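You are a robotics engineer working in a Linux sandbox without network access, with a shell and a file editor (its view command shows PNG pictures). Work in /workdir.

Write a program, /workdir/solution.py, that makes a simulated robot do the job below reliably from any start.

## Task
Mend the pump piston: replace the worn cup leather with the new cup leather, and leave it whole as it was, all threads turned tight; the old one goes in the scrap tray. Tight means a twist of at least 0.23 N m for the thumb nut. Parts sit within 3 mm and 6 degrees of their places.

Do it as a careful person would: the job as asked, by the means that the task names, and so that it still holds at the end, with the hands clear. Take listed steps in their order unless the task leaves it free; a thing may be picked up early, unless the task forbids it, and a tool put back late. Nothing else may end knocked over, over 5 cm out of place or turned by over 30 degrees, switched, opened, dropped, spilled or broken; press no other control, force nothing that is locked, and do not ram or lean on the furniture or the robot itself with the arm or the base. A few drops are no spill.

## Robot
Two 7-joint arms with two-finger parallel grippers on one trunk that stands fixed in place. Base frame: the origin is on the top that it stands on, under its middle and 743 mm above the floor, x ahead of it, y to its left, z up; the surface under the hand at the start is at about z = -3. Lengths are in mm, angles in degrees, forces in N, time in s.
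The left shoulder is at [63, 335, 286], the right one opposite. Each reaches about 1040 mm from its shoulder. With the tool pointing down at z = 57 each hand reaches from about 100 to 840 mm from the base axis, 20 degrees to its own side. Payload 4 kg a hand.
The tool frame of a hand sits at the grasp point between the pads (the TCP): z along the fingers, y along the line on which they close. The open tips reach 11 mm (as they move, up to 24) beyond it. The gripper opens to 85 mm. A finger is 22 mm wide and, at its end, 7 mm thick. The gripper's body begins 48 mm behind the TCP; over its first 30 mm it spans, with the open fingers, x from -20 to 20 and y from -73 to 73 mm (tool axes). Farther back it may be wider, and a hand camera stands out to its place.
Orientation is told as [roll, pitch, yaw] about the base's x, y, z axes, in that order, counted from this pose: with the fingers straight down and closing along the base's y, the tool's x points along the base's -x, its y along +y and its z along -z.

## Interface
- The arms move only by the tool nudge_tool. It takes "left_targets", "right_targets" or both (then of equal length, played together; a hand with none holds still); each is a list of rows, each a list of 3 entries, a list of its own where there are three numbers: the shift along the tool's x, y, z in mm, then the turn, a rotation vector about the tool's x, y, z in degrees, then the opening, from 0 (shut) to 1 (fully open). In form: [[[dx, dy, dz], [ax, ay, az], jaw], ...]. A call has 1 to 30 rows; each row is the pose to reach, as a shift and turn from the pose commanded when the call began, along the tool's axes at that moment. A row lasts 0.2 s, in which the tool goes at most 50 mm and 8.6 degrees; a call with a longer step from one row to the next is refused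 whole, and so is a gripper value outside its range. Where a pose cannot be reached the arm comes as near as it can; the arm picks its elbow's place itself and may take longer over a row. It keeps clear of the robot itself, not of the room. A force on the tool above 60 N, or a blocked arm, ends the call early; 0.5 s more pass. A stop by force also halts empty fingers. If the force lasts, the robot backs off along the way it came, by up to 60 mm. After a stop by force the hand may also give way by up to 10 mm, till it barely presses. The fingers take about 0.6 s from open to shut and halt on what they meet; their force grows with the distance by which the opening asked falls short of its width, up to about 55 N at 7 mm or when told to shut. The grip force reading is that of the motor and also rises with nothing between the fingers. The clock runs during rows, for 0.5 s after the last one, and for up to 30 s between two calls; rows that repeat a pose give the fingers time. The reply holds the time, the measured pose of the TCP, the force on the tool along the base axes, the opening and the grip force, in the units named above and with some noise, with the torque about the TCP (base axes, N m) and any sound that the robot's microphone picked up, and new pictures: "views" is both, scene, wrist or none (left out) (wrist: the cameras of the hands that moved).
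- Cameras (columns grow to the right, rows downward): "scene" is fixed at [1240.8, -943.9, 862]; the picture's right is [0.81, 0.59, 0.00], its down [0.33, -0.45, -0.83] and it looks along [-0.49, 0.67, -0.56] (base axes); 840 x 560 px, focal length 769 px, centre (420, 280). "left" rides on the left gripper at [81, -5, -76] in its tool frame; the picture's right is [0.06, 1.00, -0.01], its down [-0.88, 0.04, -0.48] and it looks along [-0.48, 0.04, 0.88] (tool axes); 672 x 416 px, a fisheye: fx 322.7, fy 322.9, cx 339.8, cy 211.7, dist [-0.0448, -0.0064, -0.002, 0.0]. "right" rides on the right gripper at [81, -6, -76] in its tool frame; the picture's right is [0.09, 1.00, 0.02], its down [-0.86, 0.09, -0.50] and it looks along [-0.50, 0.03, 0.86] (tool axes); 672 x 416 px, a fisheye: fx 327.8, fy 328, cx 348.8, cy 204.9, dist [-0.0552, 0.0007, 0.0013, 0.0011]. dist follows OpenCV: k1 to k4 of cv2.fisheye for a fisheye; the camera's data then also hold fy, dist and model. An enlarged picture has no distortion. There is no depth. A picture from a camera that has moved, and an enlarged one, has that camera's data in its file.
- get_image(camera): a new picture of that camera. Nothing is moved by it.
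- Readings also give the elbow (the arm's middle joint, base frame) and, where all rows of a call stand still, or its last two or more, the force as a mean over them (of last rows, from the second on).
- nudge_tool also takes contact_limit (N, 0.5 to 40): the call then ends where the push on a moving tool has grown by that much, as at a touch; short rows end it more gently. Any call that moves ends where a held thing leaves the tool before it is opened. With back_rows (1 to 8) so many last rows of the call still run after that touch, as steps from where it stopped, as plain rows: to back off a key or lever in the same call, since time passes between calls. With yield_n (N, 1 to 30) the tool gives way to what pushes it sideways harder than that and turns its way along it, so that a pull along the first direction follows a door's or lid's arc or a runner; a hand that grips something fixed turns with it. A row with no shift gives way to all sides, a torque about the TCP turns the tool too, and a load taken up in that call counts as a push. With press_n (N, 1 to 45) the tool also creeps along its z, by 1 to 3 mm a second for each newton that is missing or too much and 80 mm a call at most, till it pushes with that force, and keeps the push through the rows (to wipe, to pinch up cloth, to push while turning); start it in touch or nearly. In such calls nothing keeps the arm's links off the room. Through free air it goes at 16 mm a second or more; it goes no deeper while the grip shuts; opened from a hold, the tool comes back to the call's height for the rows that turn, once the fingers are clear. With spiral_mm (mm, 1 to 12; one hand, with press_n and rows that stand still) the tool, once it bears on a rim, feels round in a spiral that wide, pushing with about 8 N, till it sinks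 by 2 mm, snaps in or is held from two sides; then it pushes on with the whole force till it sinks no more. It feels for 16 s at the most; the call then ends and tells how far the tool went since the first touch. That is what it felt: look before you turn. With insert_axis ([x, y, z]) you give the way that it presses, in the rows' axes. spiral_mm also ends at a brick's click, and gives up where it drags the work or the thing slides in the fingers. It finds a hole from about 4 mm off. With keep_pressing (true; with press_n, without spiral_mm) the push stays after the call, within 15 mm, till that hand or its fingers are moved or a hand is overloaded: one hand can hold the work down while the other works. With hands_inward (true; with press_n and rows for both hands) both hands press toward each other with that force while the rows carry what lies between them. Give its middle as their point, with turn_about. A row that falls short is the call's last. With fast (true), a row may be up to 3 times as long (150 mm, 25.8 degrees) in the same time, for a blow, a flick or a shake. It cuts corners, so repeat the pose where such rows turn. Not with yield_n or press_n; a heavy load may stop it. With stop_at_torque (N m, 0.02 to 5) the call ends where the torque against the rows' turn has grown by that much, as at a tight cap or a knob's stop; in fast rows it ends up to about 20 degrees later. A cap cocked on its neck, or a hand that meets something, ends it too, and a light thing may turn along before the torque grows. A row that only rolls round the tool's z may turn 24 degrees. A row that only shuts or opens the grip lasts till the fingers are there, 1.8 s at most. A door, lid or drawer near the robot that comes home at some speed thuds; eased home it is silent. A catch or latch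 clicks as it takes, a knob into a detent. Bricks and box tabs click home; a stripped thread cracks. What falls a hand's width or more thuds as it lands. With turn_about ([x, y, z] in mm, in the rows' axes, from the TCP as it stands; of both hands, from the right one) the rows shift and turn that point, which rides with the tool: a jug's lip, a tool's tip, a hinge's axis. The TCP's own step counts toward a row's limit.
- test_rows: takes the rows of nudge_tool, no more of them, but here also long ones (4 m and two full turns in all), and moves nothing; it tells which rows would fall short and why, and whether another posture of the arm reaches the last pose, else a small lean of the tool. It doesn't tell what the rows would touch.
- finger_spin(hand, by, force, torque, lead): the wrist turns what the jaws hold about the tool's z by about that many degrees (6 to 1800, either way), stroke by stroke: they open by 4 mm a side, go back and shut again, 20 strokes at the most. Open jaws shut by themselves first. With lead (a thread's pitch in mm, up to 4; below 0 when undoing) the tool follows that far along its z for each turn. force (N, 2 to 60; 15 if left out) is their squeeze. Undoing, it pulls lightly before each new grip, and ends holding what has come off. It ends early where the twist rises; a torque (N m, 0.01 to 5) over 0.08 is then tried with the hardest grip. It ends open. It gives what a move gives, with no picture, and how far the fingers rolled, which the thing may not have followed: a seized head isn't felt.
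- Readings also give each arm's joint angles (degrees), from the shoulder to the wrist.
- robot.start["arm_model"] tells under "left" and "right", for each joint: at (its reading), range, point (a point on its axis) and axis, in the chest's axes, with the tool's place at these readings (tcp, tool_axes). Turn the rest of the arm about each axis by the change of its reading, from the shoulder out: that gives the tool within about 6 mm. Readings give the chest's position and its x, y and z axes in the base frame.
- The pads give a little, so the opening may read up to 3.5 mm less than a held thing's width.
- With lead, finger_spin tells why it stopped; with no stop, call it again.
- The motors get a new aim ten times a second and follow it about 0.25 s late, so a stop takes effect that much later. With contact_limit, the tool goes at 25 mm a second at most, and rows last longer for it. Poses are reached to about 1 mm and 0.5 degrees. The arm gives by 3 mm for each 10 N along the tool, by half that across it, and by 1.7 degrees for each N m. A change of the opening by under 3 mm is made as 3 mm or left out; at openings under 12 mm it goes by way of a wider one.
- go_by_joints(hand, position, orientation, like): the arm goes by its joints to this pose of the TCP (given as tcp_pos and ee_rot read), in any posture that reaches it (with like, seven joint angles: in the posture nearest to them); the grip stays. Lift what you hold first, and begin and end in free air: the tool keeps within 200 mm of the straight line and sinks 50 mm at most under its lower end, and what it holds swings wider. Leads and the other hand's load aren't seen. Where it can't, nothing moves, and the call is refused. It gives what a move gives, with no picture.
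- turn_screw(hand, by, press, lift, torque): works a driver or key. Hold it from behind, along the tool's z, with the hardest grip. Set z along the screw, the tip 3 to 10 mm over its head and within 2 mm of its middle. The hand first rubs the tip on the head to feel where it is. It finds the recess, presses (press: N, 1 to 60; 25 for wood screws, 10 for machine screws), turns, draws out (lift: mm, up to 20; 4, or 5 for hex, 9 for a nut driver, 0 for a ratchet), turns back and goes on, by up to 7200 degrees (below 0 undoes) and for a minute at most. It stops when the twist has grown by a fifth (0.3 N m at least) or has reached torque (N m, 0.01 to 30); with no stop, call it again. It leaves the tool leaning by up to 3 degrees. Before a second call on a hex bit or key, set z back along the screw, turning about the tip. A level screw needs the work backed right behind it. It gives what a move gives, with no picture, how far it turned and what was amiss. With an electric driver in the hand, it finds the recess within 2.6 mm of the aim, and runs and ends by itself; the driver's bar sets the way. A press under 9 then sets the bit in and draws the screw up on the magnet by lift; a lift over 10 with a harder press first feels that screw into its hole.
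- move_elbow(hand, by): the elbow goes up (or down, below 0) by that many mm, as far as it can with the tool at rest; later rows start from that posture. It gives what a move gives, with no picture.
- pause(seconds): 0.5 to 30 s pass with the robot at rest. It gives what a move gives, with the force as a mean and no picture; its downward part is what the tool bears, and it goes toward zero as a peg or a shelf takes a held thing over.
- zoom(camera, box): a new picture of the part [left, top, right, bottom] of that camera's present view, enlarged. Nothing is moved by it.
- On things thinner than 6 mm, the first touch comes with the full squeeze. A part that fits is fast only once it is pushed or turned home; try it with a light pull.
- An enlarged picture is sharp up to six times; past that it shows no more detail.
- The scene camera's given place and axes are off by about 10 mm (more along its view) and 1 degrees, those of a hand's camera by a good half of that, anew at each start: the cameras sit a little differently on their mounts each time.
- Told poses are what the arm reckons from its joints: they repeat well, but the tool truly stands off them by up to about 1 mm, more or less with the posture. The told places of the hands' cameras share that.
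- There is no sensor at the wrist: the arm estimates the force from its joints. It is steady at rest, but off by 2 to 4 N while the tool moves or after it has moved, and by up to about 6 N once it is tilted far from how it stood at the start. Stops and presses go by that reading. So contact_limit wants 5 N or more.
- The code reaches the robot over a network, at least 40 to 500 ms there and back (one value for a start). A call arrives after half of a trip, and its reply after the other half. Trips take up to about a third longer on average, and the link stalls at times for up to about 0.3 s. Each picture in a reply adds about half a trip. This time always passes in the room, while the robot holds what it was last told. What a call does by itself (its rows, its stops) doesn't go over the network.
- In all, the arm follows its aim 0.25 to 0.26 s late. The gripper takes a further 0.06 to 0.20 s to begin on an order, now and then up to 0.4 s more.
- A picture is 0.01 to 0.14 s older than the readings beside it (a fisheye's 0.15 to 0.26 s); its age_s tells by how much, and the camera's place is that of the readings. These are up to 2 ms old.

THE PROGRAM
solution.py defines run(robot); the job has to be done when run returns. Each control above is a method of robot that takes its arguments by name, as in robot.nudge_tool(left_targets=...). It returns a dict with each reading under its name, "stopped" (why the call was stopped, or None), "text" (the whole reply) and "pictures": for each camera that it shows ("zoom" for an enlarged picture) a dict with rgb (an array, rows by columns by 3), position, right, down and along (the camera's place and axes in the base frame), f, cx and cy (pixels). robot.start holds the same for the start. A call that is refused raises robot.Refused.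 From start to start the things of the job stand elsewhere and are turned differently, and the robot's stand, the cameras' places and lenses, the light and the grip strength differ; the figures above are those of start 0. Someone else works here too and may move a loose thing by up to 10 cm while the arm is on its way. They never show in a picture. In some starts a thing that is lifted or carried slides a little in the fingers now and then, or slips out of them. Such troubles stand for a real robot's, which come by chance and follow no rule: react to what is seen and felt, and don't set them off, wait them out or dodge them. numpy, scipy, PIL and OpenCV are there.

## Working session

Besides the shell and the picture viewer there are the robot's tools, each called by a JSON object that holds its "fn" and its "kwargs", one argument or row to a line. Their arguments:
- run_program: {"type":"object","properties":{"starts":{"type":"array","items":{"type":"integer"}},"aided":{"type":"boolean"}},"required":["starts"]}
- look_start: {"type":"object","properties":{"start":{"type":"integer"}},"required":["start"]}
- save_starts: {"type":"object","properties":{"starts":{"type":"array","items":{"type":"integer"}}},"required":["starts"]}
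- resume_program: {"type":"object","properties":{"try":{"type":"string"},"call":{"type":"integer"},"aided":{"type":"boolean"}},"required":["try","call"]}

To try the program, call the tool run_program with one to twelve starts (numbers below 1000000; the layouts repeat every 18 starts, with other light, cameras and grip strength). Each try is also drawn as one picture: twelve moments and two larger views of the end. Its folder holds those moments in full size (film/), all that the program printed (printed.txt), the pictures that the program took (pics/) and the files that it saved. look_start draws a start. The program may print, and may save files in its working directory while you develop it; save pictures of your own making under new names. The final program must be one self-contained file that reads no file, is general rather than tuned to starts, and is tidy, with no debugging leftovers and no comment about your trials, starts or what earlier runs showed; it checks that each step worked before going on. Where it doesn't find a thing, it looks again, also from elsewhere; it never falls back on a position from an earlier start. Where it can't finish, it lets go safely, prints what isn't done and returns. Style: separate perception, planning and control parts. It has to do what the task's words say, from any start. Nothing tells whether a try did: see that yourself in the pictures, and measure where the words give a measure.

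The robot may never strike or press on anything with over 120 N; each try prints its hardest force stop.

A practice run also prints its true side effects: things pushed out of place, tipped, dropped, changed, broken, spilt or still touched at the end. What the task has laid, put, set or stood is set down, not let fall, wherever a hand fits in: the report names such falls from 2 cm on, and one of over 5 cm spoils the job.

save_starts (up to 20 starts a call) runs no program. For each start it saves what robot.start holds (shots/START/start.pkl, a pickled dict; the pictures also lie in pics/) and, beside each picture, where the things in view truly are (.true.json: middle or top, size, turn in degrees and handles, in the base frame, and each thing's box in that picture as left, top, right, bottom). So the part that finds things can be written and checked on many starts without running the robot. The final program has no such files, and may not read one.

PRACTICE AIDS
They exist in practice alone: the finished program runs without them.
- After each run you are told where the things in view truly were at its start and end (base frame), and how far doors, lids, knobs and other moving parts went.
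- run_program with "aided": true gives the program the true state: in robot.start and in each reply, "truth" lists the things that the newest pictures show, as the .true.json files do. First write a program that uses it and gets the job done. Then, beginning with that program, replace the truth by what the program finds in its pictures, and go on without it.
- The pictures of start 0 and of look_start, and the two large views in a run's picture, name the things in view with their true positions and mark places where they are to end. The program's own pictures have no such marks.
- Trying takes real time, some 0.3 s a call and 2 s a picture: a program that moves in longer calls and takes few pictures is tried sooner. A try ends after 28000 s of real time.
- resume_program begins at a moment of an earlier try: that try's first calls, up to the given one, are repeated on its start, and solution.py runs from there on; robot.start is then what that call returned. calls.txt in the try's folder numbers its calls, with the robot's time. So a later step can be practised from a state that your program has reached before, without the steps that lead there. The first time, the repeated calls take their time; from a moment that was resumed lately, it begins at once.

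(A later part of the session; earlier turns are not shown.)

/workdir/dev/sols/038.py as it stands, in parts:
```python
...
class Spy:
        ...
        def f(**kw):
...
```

{"fn": "run_program", "kwargs": {
  "starts": [133,136,137,138,139,140,141,142,143,144,145,146]
}}

```text
start 133: the program ran to its end; ended at 779 s after 312 calls; force stops 0; side effects: none; picture: runs/040_start133/film.png
truly, at the start (base frame, mm): new cup leather middle [686.0, -202.0, 6.0], turned 24.0 degrees; brass follower middle [594.0, -41.0, 44.0], turned 6.0 degrees; valve rubber middle [594.0, -41.0, 61.0], turned 6.0 degrees; valve weight middle [594.0, -41.0, 72.0], turned 6.0 degrees; valve cage middle [594.0, -41.0, 70.0], turned 6.0 degrees; thumb nut middle [594.0, -41.0, 113.0], turned 157.0 degrees; worn cup leather middle [594.0, -41.0, 36.0], turned 6.0 degrees; scrap tray top [879.0, 28.0, 1.0], turned 20.0 degrees; pump piston leaflet middle [572.0, 190.0, 121.0], turned 1.0 degrees; firebrick middle [432.0, -188.0, 8.0], turned 18.0 degrees
truly, at the end (base frame, mm): new cup leather middle [594.0, -41.0, 36.0], turned -156.0 degrees; brass follower middle [595.0, -40.0, 44.0], turned 141.0 degrees; valve rubber middle [595.0, -41.0, 61.0], turned 105.0 degrees; valve weight middle [595.0, -41.0, 72.0], turned -71.0 degrees; valve cage middle [595.0, -41.0, 70.0], turned 6.0 degrees; thumb nut middle [594.0, -41.0, 111.0], turned -177.0 degrees; worn cup leather middle [881.0, 30.0, 10.0], turned -51.0 degrees; scrap tray top [879.0, 28.0, 1.0], turned 20.0 degrees; pump piston leaflet middle [572.0, 190.0, 121.0], turned 1.0 degrees; firebrick middle [432.0, -188.0, 8.0], turned 18.0 degrees
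The piston is mended.

start 136: the program ran to its end; ended at 872 s after 327 calls; force stops 0; side effects: none; picture: runs/040_start136/film.png
truly, at the start (base frame, mm): new cup leather middle [576.0, 2.0, -1.0], turned -103.0 degrees; brass follower middle [535.0, -97.0, 32.0], turned 5.0 degrees; valve rubber middle [535.0, -97.0, 47.0], turned 5.0 degrees; valve weight middle [535.0, -97.0, 57.0], turned 5.0 degrees; valve cage middle [535.0, -97.0, 55.0], turned 5.0 degrees; thumb nut middle [535.0, -97.0, 90.0], turned 5.0 degrees; worn cup leather middle [535.0, -97.0, 25.0], turned 5.0 degrees; scrap tray top [831.0, -63.0, -5.0], turned -4.0 degrees; pump piston leaflet middle [495.0, 258.0, 122.0], turned 22.0 degrees; firebrick middle [314.0, -316.0, 2.0], turned 4.0 degrees
truly, at the end (base frame, mm): new cup leather middle [535.0, -96.0, 25.0], turned -83.0 degrees; brass follower middle [535.0, -97.0, 32.0], turned -96.0 degrees; valve rubber middle [535.0, -97.0, 47.0], turned -76.0 degrees; valve weight middle [535.0, -96.0, 57.0], turned 85.0 degrees; valve cage middle [535.0, -97.0, 55.0], turned 95.0 degrees; thumb nut middle [535.0, -97.0, 90.0], turned 176.0 degrees; worn cup leather middle [832.0, -61.0, 3.0], turned -44.0 degrees; scrap tray top [831.0, -63.0, -5.0], turned -4.0 degrees; pump piston leaflet middle [495.0, 258.0, 122.0], turned 22.0 degrees; firebrick middle [314.0, -316.0, 2.0], turned 4.0 degrees; tallow crock middle [748.0, 376.0, 22.0], turned 24.0 degrees
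The piston is mended.

start 137: the program ran to its end; ended at 835 s after 331 calls; force stops 0; side effects: none; picture: runs/040_start137/film.png
truly, at the start (base frame, mm): new cup leather middle [430.0, -105.0, -1.0], turned 87.0 degrees; brass follower middle [464.0, -9.0, 32.0], turned 6.0 degrees; valve rubber middle [464.0, -9.0, 47.0], turned 6.0 degrees; valve weight middle [464.0, -9.0, 57.0], turned 6.0 degrees; valve cage middle [464.0, -9.0, 55.0], turned 6.0 degrees; thumb nut middle [464.0, -9.0, 92.0], turned 68.0 degrees; worn cup leather middle [464.0, -9.0, 25.0], turned 6.0 degrees; scrap tray top [736.0, 32.0, -5.0], turned 13.0 degrees; pump piston leaflet middle [424.0, 297.0, 117.0], turned 19.0 degrees; firebrick middle [301.0, -171.0, 2.0], turned -7.0 degrees; scrap tray middle [736.0, 32.0, 3.0], turned 13.0 degrees
truly, at the end (base frame, mm): new cup leather middle [464.0, -9.0, 25.0], turned 67.0 degrees; brass follower middle [464.0, -9.0, 32.0], turned 87.0 degrees; valve rubber middle [464.0, -9.0, 47.0], turned -64.0 degrees; valve weight middle [464.0, -10.0, 57.0], turned 93.0 degrees; valve cage middle [464.0, -9.0, 55.0], turned 96.0 degrees; thumb nut middle [464.0, -9.0, 90.0], turned 48.0 degrees; worn cup leather middle [736.0, 31.0, 3.0], turned -33.0 degrees; scrap tray top [736.0, 32.0, -5.0], turned 13.0 degrees; pump piston leaflet middle [424.0, 297.0, 117.0], turned 19.0 degrees; tallow crock middle [750.0, 436.0, 21.0], turned -8.0 degrees
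The piston is mended.

start 138: the program ran to its end; ended at 1009 s after 383 calls; force stops 0; side effects: none; picture: runs/040_start138/film.png
truly, at the start (base frame, mm): new cup leather middle [633.0, -147.0, 8.0], turned -161.0 degrees; brass follower middle [583.0, -35.0, 44.0], turned 4.0 degrees; valve rubber middle [583.0, -35.0, 60.0], turned 4.0 degrees; valve weight middle [583.0, -35.0, 70.0], turned 4.0 degrees; valve cage middle [583.0, -35.0, 68.0], turned 4.0 degrees; thumb nut middle [583.0, -35.0, 107.0], turned 169.0 degrees; worn cup leather middle [583.0, -35.0, 36.0], turned 4.0 degrees; scrap tray top [896.0, 30.0, 4.0], turned -10.0 degrees; pump piston leaflet middle [391.0, 187.0, 129.0], turned 14.0 degrees; firebrick middle [386.0, -284.0, 11.0], turned -14.0 degrees
truly, at the end (base frame, mm): new cup leather middle [583.0, -34.0, 36.0], turned -17.0 degrees; brass follower middle [583.0, -35.0, 44.0], turned -28.0 degrees; valve rubber middle [583.0, -35.0, 60.0], turned 105.0 degrees; valve weight middle [583.0, -35.0, 70.0], turned 96.0 degrees; valve cage middle [583.0, -35.0, 68.0], turned -86.0 degrees; thumb nut middle [583.0, -35.0, 106.0], turned 136.0 degrees; worn cup leather middle [899.0, 33.0, 13.0], turned -65.0 degrees; scrap tray top [896.0, 30.0, 4.0], turned -10.0 degrees; pump piston leaflet middle [391.0, 187.0, 129.0], turned 14.0 degrees; firebrick middle [386.0, -284.0, 11.0], turned -14.0 degrees
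thumb nut: the thumb nut slipped out of the fingers
brass follower: the brass follower slipped out of the fingers
The piston is mended.

start 139: the program ran to its end; ended at 1125 s after 401 calls; force stops 0; side effects: none; picture: runs/040_start139/film.png
truly, at the start (base frame, mm): new cup leather middle [284.0, -149.0, 8.0], turned 159.0 degrees; brass follower middle [144.0, -171.0, 42.0], turned 90.0 degrees; valve rubber middle [144.0, -171.0, 57.0], turned 90.0 degrees; valve weight middle [144.0, -171.0, 67.0], turned 90.0 degrees; valve cage middle [144.0, -171.0, 65.0], turned 90.0 degrees; thumb nut middle [144.0, -171.0, 103.0], turned -104.0 degrees; worn cup leather middle [144.0, -171.0, 35.0], turned 90.0 degrees; scrap tray top [122.0, 109.0, 4.0], turned 88.0 degrees; firebrick middle [389.0, -345.0, 11.0], turned 43.0 degrees
truly, at the end (base frame, mm): new cup leather middle [144.0, -171.0, 35.0], turned -81.0 degrees; brass follower middle [145.0, -171.0, 42.0], turned -166.0 degrees; valve rubber middle [145.0, -171.0, 57.0], turned 152.0 degrees; valve weight middle [145.0, -171.0, 67.0], turned 154.0 degrees; valve cage middle [145.0, -171.0, 65.0], turned 1.0 degrees; thumb nut middle [144.0, -171.0, 101.0], turned 43.0 degrees; worn cup leather middle [123.0, 108.0, 12.0], turned -168.0 degrees; scrap tray top [122.0, 109.0, 4.0], turned 88.0 degrees; firebrick middle [389.0, -345.0, 11.0], turned 43.0 degrees
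brass follower: the brass follower slipped out of the fingers
valve rubber: the valve rubber slipped out of the fingers
The piston is mended.

start 140: the program ran to its end; ended at 789 s after 303 calls; force stops 0; side effects: none; picture: runs/040_start140/film.png
truly, at the start (base frame, mm): new cup leather middle [551.0, 72.0, 5.0], turned -21.0 degrees; brass follower middle [492.0, -93.0, 42.0], turned 2.0 degrees; valve rubber middle [492.0, -93.0, 59.0], turned 2.0 degrees; valve weight middle [492.0, -93.0, 70.0], turned 2.0 degrees; valve cage middle [492.0, -93.0, 68.0], turned 2.0 degrees; thumb nut middle [492.0, -93.0, 111.0], turned -12.0 degrees; worn cup leather middle [492.0, -93.0, 34.0], turned 2.0 degrees; scrap tray top [657.0, -166.0, 0.0], turned 167.0 degrees; pump piston leaflet middle [488.0, 246.0, 132.0], turned 8.0 degrees; firebrick middle [327.0, -313.0, 7.0], turned -43.0 degrees; scrap tray middle [657.0, -166.0, 9.0], turned 167.0 degrees
truly, at the end (base frame, mm): new cup leather middle [492.0, -92.0, 34.0], turned -30.0 degrees; brass follower middle [492.0, -92.0, 42.0], turned -106.0 degrees; valve rubber middle [491.0, -93.0, 59.0], turned 107.0 degrees; valve weight middle [492.0, -93.0, 70.0], turned -76.0 degrees; valve cage middle [492.0, -93.0, 68.0], turned 92.0 degrees; thumb nut middle [492.0, -93.0, 108.0], turned 102.0 degrees; worn cup leather middle [657.0, -165.0, 9.0], turned 152.0 degrees; scrap tray top [657.0, -166.0, 0.0], turned 167.0 degrees; pump piston leaflet middle [488.0, 246.0, 132.0], turned 8.0 degrees; firebrick middle [327.0, -313.0, 7.0], turned -43.0 degrees
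The piston is mended.

start 141: the program ran to its end; ended at 870 s after 325 calls; force stops 0; side effects: none; picture: runs/040_start141/film.png
truly, at the start (base frame, mm): new cup leather middle [577.0, 54.0, 8.0], turned 7.0 degrees; brass follower middle [528.0, -41.0, 42.0], turned 4.0 degrees; valve rubber middle [528.0, -41.0, 57.0], turned 4.0 degrees; valve weight middle [528.0, -41.0, 67.0], turned 4.0 degrees; valve cage middle [528.0, -41.0, 65.0], turned 4.0 degrees; thumb nut middle [528.0, -41.0, 103.0], turned 42.0 degrees; worn cup leather middle [528.0, -41.0, 35.0], turned 4.0 degrees; scrap tray top [703.0, -133.0, 3.0], turned 133.0 degrees; pump piston leaflet middle [409.0, 195.0, 132.0], turned 0.0 degrees; firebrick middle [393.0, -236.0, 11.0], turned 32.0 degrees
truly, at the end (base frame, mm): new cup leather middle [527.0, -41.0, 35.0], turned 6.0 degrees; brass follower middle [528.0, -41.0, 42.0], turned 80.0 degrees; valve rubber middle [527.0, -41.0, 57.0], turned 96.0 degrees; valve weight middle [528.0, -41.0, 67.0], turned 104.0 degrees; valve cage middle [528.0, -41.0, 65.0], turned -86.0 degrees; thumb nut middle [528.0, -41.0, 101.0], turned -38.0 degrees; worn cup leather middle [703.0, -133.0, 12.0], turned 172.0 degrees; scrap tray top [704.0, -133.0, 3.0], turned 133.0 degrees; pump piston leaflet middle [409.0, 195.0, 132.0], turned 0.0 degrees; firebrick middle [393.0, -236.0, 11.0], turned 32.0 degrees; tallow crock middle [746.0, 414.0, 30.0], turned 5.0 degrees
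The piston is mended.

start 142: the program ran to its end; ended at 946 s after 348 calls; force stops 0; side effects: none; picture: runs/040_start142/film.png
truly, at the start (base frame, mm): new cup leather middle [577.0, -303.0, 7.0], turned -97.0 degrees; brass follower middle [560.0, -149.0, 41.0], turned 0.0 degrees; valve rubber middle [560.0, -149.0, 57.0], turned 0.0 degrees; valve weight middle [560.0, -149.0, 67.0], turned 0.0 degrees; valve cage middle [560.0, -149.0, 65.0], turned 0.0 degrees; thumb nut middle [560.0, -149.0, 104.0], turned -115.0 degrees; worn cup leather middle [560.0, -149.0, 34.0], turned 0.0 degrees; scrap tray top [858.0, -140.0, 2.0], turned 19.0 degrees; pump piston leaflet middle [530.0, 70.0, 142.0], turned -12.0 degrees; firebrick middle [360.0, -346.0, 10.0], turned 34.0 degrees
truly, at the end (base frame, mm): new cup leather middle [559.0, -149.0, 34.0], turned 134.0 degrees; brass follower middle [560.0, -149.0, 41.0], turned -85.0 degrees; valve rubber middle [560.0, -149.0, 57.0], turned -61.0 degrees; valve weight middle [560.0, -150.0, 67.0], turned -39.0 degrees; valve cage middle [560.0, -149.0, 65.0], turned -89.0 degrees; thumb nut middle [560.0, -149.0, 102.0], turned 81.0 degrees; worn cup leather middle [859.0, -140.0, 11.0], turned -51.0 degrees; scrap tray top [858.0, -140.0, 2.0], turned 19.0 degrees; pump piston leaflet middle [530.0, 70.0, 142.0], turned -12.0 degrees; firebrick middle [360.0, -346.0, 10.0], turned 34.0 degrees
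valve weight: the fingers closed to 0 mm instead of 25
The piston is mended.

start 143: the program ran to its end; ended at 868 s after 341 calls; force stops 0; side effects: none; picture: runs/040_start143/film.png
truly, at the start (base frame, mm): new cup leather middle [383.0, -14.0, 7.0], turned 39.0 degrees; brass follower middle [402.0, -124.0, 44.0], turned -4.0 degrees; valve rubber middle [402.0, -124.0, 60.0], turned -4.0 degrees; valve weight middle [402.0, -124.0, 71.0], turned -4.0 degrees; valve cage middle [402.0, -124.0, 69.0], turned -4.0 degrees; thumb nut middle [402.0, -124.0, 108.0], turned -4.0 degrees; worn cup leather middle [402.0, -124.0, 36.0], turned -4.0 degrees; scrap tray top [707.0, -112.0, 3.0], turned 7.0 degrees; pump piston leaflet middle [342.0, 230.0, 122.0], turned 7.0 degrees; firebrick middle [191.0, -313.0, 10.0], turned -28.0 degrees; scrap tray middle [707.0, -112.0, 12.0], turned 7.0 degrees
truly, at the end (base frame, mm): new cup leather middle [402.0, -125.0, 36.0], turned -151.0 degrees; brass follower middle [403.0, -124.0, 44.0], turned 66.0 degrees; valve rubber middle [402.0, -124.0, 60.0], turned -74.0 degrees; valve cage middle [402.0, -124.0, 69.0], turned 85.0 degrees; thumb nut middle [402.0, -124.0, 108.0], turned -150.0 degrees; worn cup leather middle [707.0, -112.0, 12.0], turned -46.0 degrees; scrap tray top [707.0, -112.0, 3.0], turned 7.0 degrees; pump piston leaflet middle [342.0, 230.0, 122.0], turned 7.0 degrees; tallow crock middle [709.0, 295.0, 28.0], turned 45.0 degrees
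valve rubber: the valve rubber slipped out of the fingers
The piston is mended.

start 144: the program ran to its end; ended at 838 s after 336 calls; force stops 0; side effects: none; picture: runs/040_start144/film.png
truly, at the start (base frame, mm): new cup leather middle [551.0, 51.0, 5.0], turned -109.0 degrees; brass follower middle [589.0, -119.0, 39.0], turned -5.0 degrees; valve rubber middle [589.0, -119.0, 54.0], turned -5.0 degrees; valve weight middle [589.0, -119.0, 64.0], turned -5.0 degrees; valve cage middle [589.0, -119.0, 62.0], turned -5.0 degrees; thumb nut middle [589.0, -119.0, 99.0], turned -5.0 degrees; worn cup leather middle [589.0, -119.0, 32.0], turned -5.0 degrees; scrap tray top [878.0, -144.0, 0.0], turned 3.0 degrees; pump piston leaflet middle [517.0, 223.0, 139.0], turned -7.0 degrees; firebrick middle [342.0, -280.0, 8.0], turned -23.0 degrees
truly, at the end (base frame, mm): new cup leather middle [589.0, -118.0, 32.0], turned -120.0 degrees; brass follower middle [590.0, -118.0, 39.0], turned 63.0 degrees; valve rubber middle [589.0, -118.0, 54.0], turned 85.0 degrees; valve weight middle [589.0, -119.0, 64.0], turned 74.0 degrees; valve cage middle [589.0, -119.0, 62.0], turned 84.0 degrees; thumb nut middle [589.0, -119.0, 99.0], turned 98.0 degrees; worn cup leather middle [880.0, -145.0, 9.0], turned -54.0 degrees; scrap tray top [878.0, -144.0, 0.0], turned 3.0 degrees; pump piston leaflet middle [517.0, 223.0, 139.0], turned -7.0 degrees; firebrick middle [342.0, -280.0, 8.0], turned -23.0 degrees
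The piston is mended.

start 145: the program ran to its end; ended at 894 s after 326 calls; force stops 0; side effects: none; picture: runs/040_start145/film.png
truly, at the start (base frame, mm): new cup leather middle [456.0, -209.0, 0.0], turned -123.0 degrees; brass follower middle [498.0, -113.0, 35.0], turned -6.0 degrees; valve rubber middle [498.0, -113.0, 51.0], turned -6.0 degrees; valve cage middle [498.0, -113.0, 60.0], turned -6.0 degrees; thumb nut middle [498.0, -113.0, 100.0], turned 100.0 degrees; worn cup leather middle [498.0, -113.0, 28.0], turned -6.0 degrees; scrap tray top [800.0, -106.0, -5.0], turned 3.0 degrees; pump piston leaflet middle [493.0, 215.0, 131.0], turned -17.0 degrees; firebrick middle [341.0, -296.0, 2.0], turned -49.0 degrees; scrap tray middle [800.0, -106.0, 4.0], turned 3.0 degrees
truly, at the end (base frame, mm): new cup leather middle [498.0, -112.0, 28.0], turned -143.0 degrees; brass follower middle [498.0, -112.0, 35.0], turned 88.0 degrees; valve rubber middle [498.0, -112.0, 51.0], turned 84.0 degrees; valve weight middle [498.0, -112.0, 62.0], turned 74.0 degrees; valve cage middle [498.0, -112.0, 60.0], turned 85.0 degrees; thumb nut middle [498.0, -113.0, 98.0], turned 5.0 degrees; worn cup leather middle [801.0, -104.0, 4.0], turned -45.0 degrees; scrap tray top [800.0, -106.0, -5.0], turned 3.0 degrees; pump piston leaflet middle [493.0, 215.0, 131.0], turned -17.0 degrees; firebrick middle [341.0, -296.0, 2.0], turned -49.0 degrees
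The piston is mended.

start 146: the program ran to its end; ended at 1022 s after 349 calls; force stops 0; side effects: none; picture: runs/040_start146/film.png
truly, at the start (base frame, mm): new cup leather middle [596.0, 9.0, 3.0], turned 48.0 degrees; brass follower middle [557.0, -72.0, 40.0], turned 6.0 degrees; valve rubber middle [557.0, -72.0, 56.0], turned 6.0 degrees; valve cage middle [557.0, -72.0, 64.0], turned 6.0 degrees; thumb nut middle [557.0, -72.0, 106.0], turned 31.0 degrees; worn cup leather middle [557.0, -72.0, 32.0], turned 6.0 degrees; scrap tray top [842.0, -25.0, -1.0], turned -3.0 degrees; pump piston leaflet middle [473.0, 214.0, 125.0], turned 2.0 degrees; firebrick middle [406.0, -310.0, 6.0], turned 43.0 degrees
truly, at the end (base frame, mm): new cup leather middle [557.0, -72.0, 32.0], turned 59.0 degrees; brass follower middle [557.0, -72.0, 39.0], turned -92.0 degrees; valve rubber middle [557.0, -71.0, 56.0], turned 106.0 degrees; valve weight middle [557.0, -72.0, 66.0], turned 7.0 degrees; valve cage middle [558.0, -72.0, 64.0], turned -84.0 degrees; thumb nut middle [557.0, -72.0, 103.0], turned -44.0 degrees; worn cup leather middle [846.0, -24.0, 7.0], turned -44.0 degrees; scrap tray top [843.0, -24.0, -1.0], turned -3.0 degrees; pump piston leaflet middle [473.0, 214.0, 125.0], turned 2.0 degrees; firebrick middle [406.0, -310.0, 6.0], turned 43.0 degrees; tallow crock middle [774.0, 399.0, 26.0], turned -2.0 degrees
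new cup leather: the fingers closed to 51 mm instead of 58
The piston is mended.
```

```bash
cd /workdir && python - <<'E'
import glob,cv2,numpy as np
def Z(s): return sorted(glob.glob(f'runs/040_start{s}/pics/*_zoom.png'))
def tile(f,l):
    i=cv2.resize(cv2.imread(f),(200,200),interpolation=cv2.INTER_AREA); cv2.putText(i,l,(3,16),0,.55,(0,255,255),2); return i
T=[tile(f,'143:'+f[-12:-9]) for f in Z(143)[-8:]]
T+=[tile(Z(s)[-1],str(s)+' end') for s in (133,136,137,138,139,140,141,142,143,144,145,146)]
T+=[tile(f,'142:'+f[-12:-9]) for f in Z(142)[-13:-9]]
T+=[tile(f,'146:'+f[-12:-9]) for f in Z(146)[9:17]]
cv2.imwrite('/tmp/m.png',np.vstack([np.hstack(T[k:k+8]) for k in range(0,32,8)]))
E
grep -h -i 'finger_spin' runs/040_start138/calls.txt | cut -c1-260 | tail -3
```

```text
376 972.9 s finger_spin
377 995.9 s finger_spin
```

View /tmp/m.png

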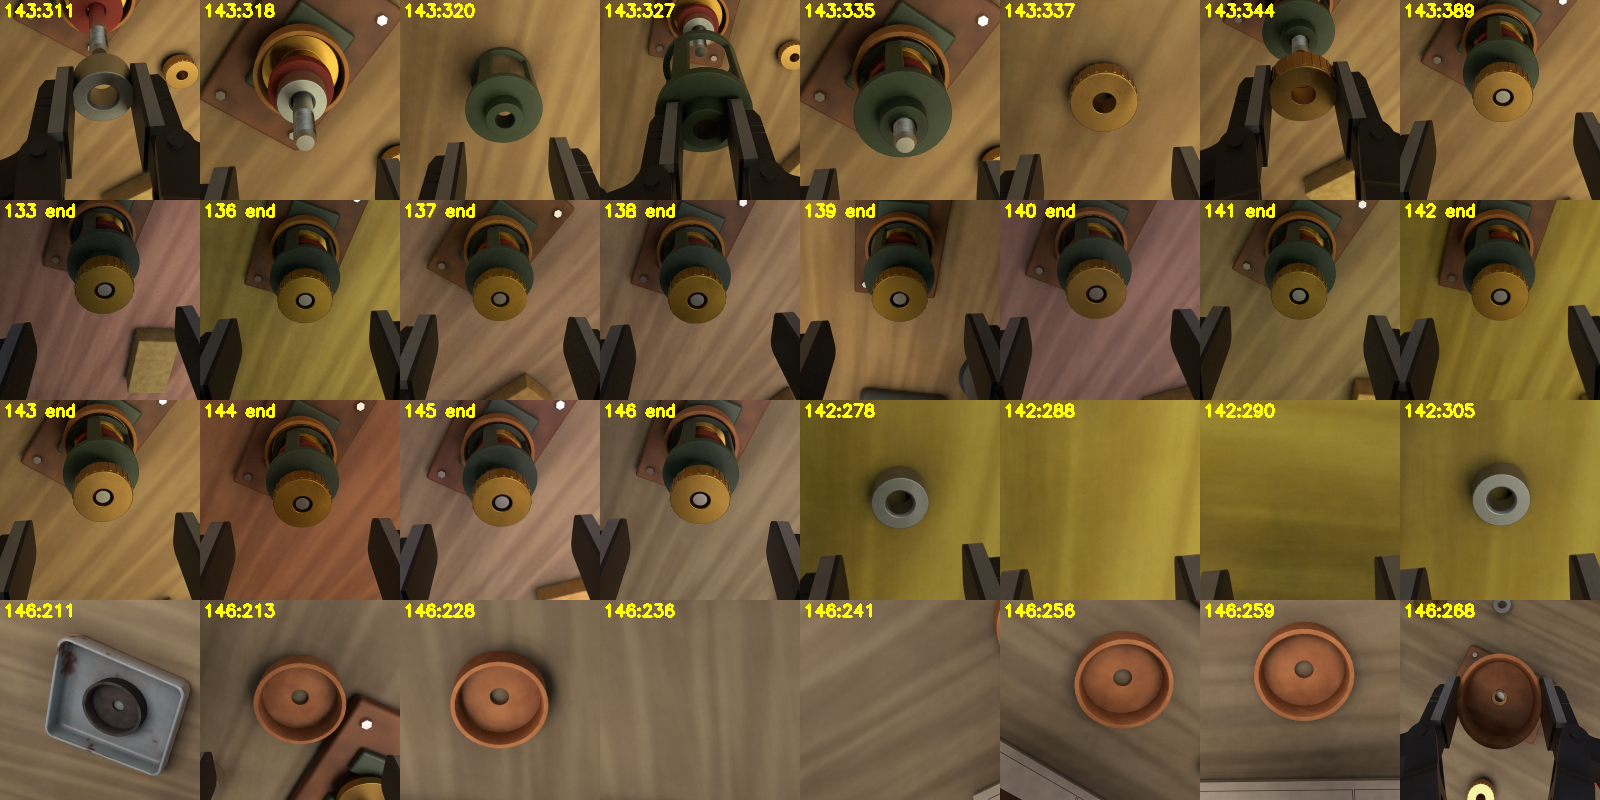

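View /workdir/runs/040_start138/film.png

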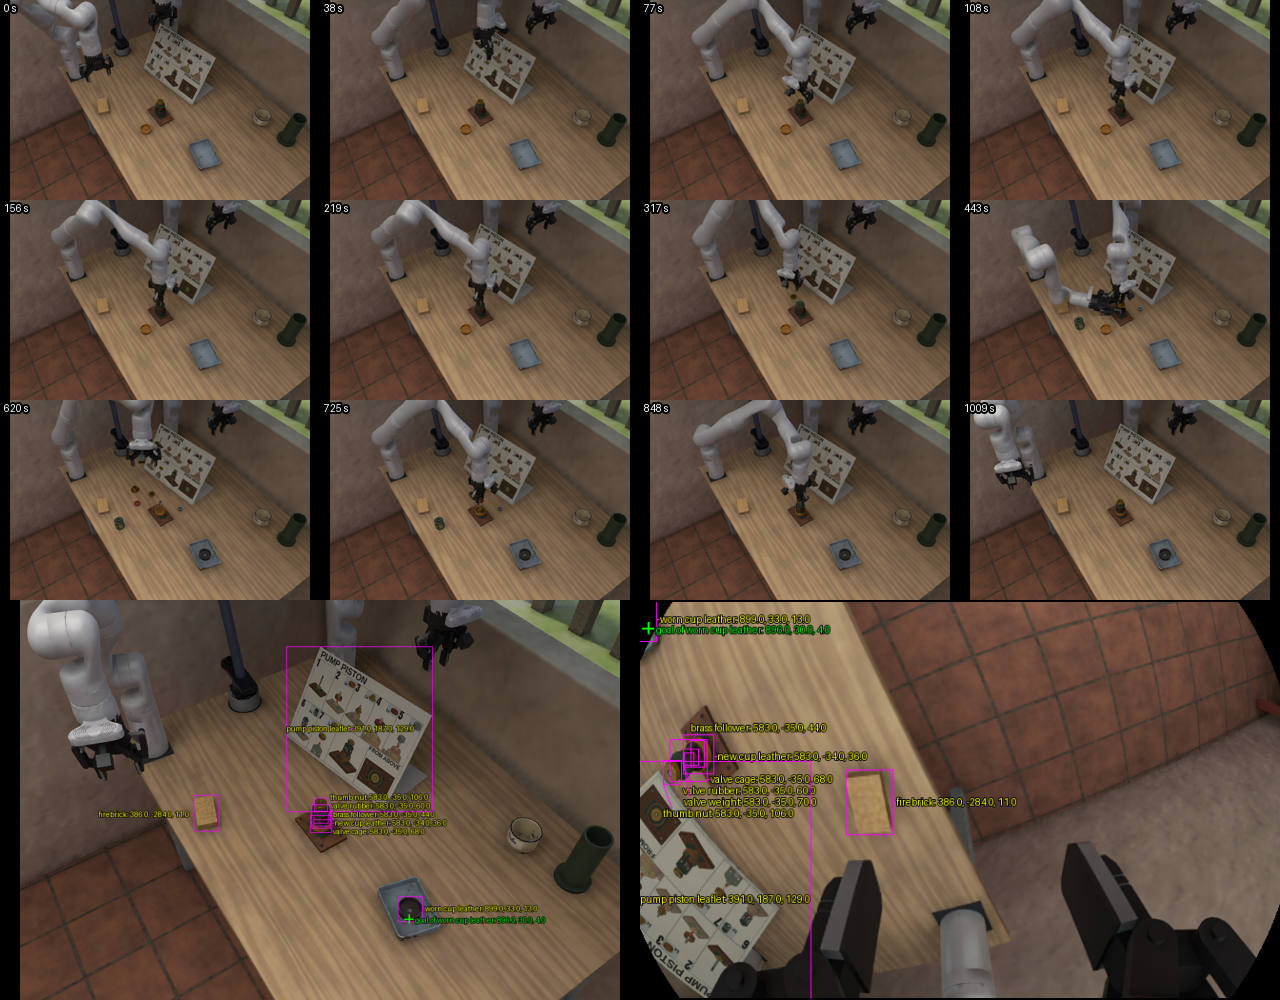

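```bash
cd /workdir && cmp solution.py runs/040_start146/solution.py && echo "same as the last run"; grep -n -i -E 'truth|open\(|pickle|imwrite|imread|sleep|debug|trial|earlier|start [0-9]|TODO' solution.py; grep -n 'print(' solution.py; grep -h '^  finger' runs/038_start5[035]/log.txt | grep 'rose' | sed -E 's/.*\] (.*)$/\1/' | cut -c1-140
```

```text
same as the last run
757:    def in_the_open(self, solid, share=0.6):
785:                if scores[k] > 0.03 and self.in_the_open(part.solid(points[k], 1.0), 0.3)]
795:                 if self.in_the_open(solid)]
1954:                print(f"{part.name}: {trouble}")
2013:            print(f"Stopped: {trouble}. Not done: {'; '.join(name for name, _, _ in steps)}.")
2015:            print("The piston is mended.")
2027:                print(f"The hands are not at rest: {trouble}.")
the twist at the wrist rose to the torque asked for ['fingers rolled: 998.0', 'strokes: 7']
the twist at the wrist rose to the torque asked for ['fingers rolled: 528.0', 'strokes: 5']
the twist at the wrist rose to the torque asked for ['fingers rolled: 123.0', 'strokes: 3']
```

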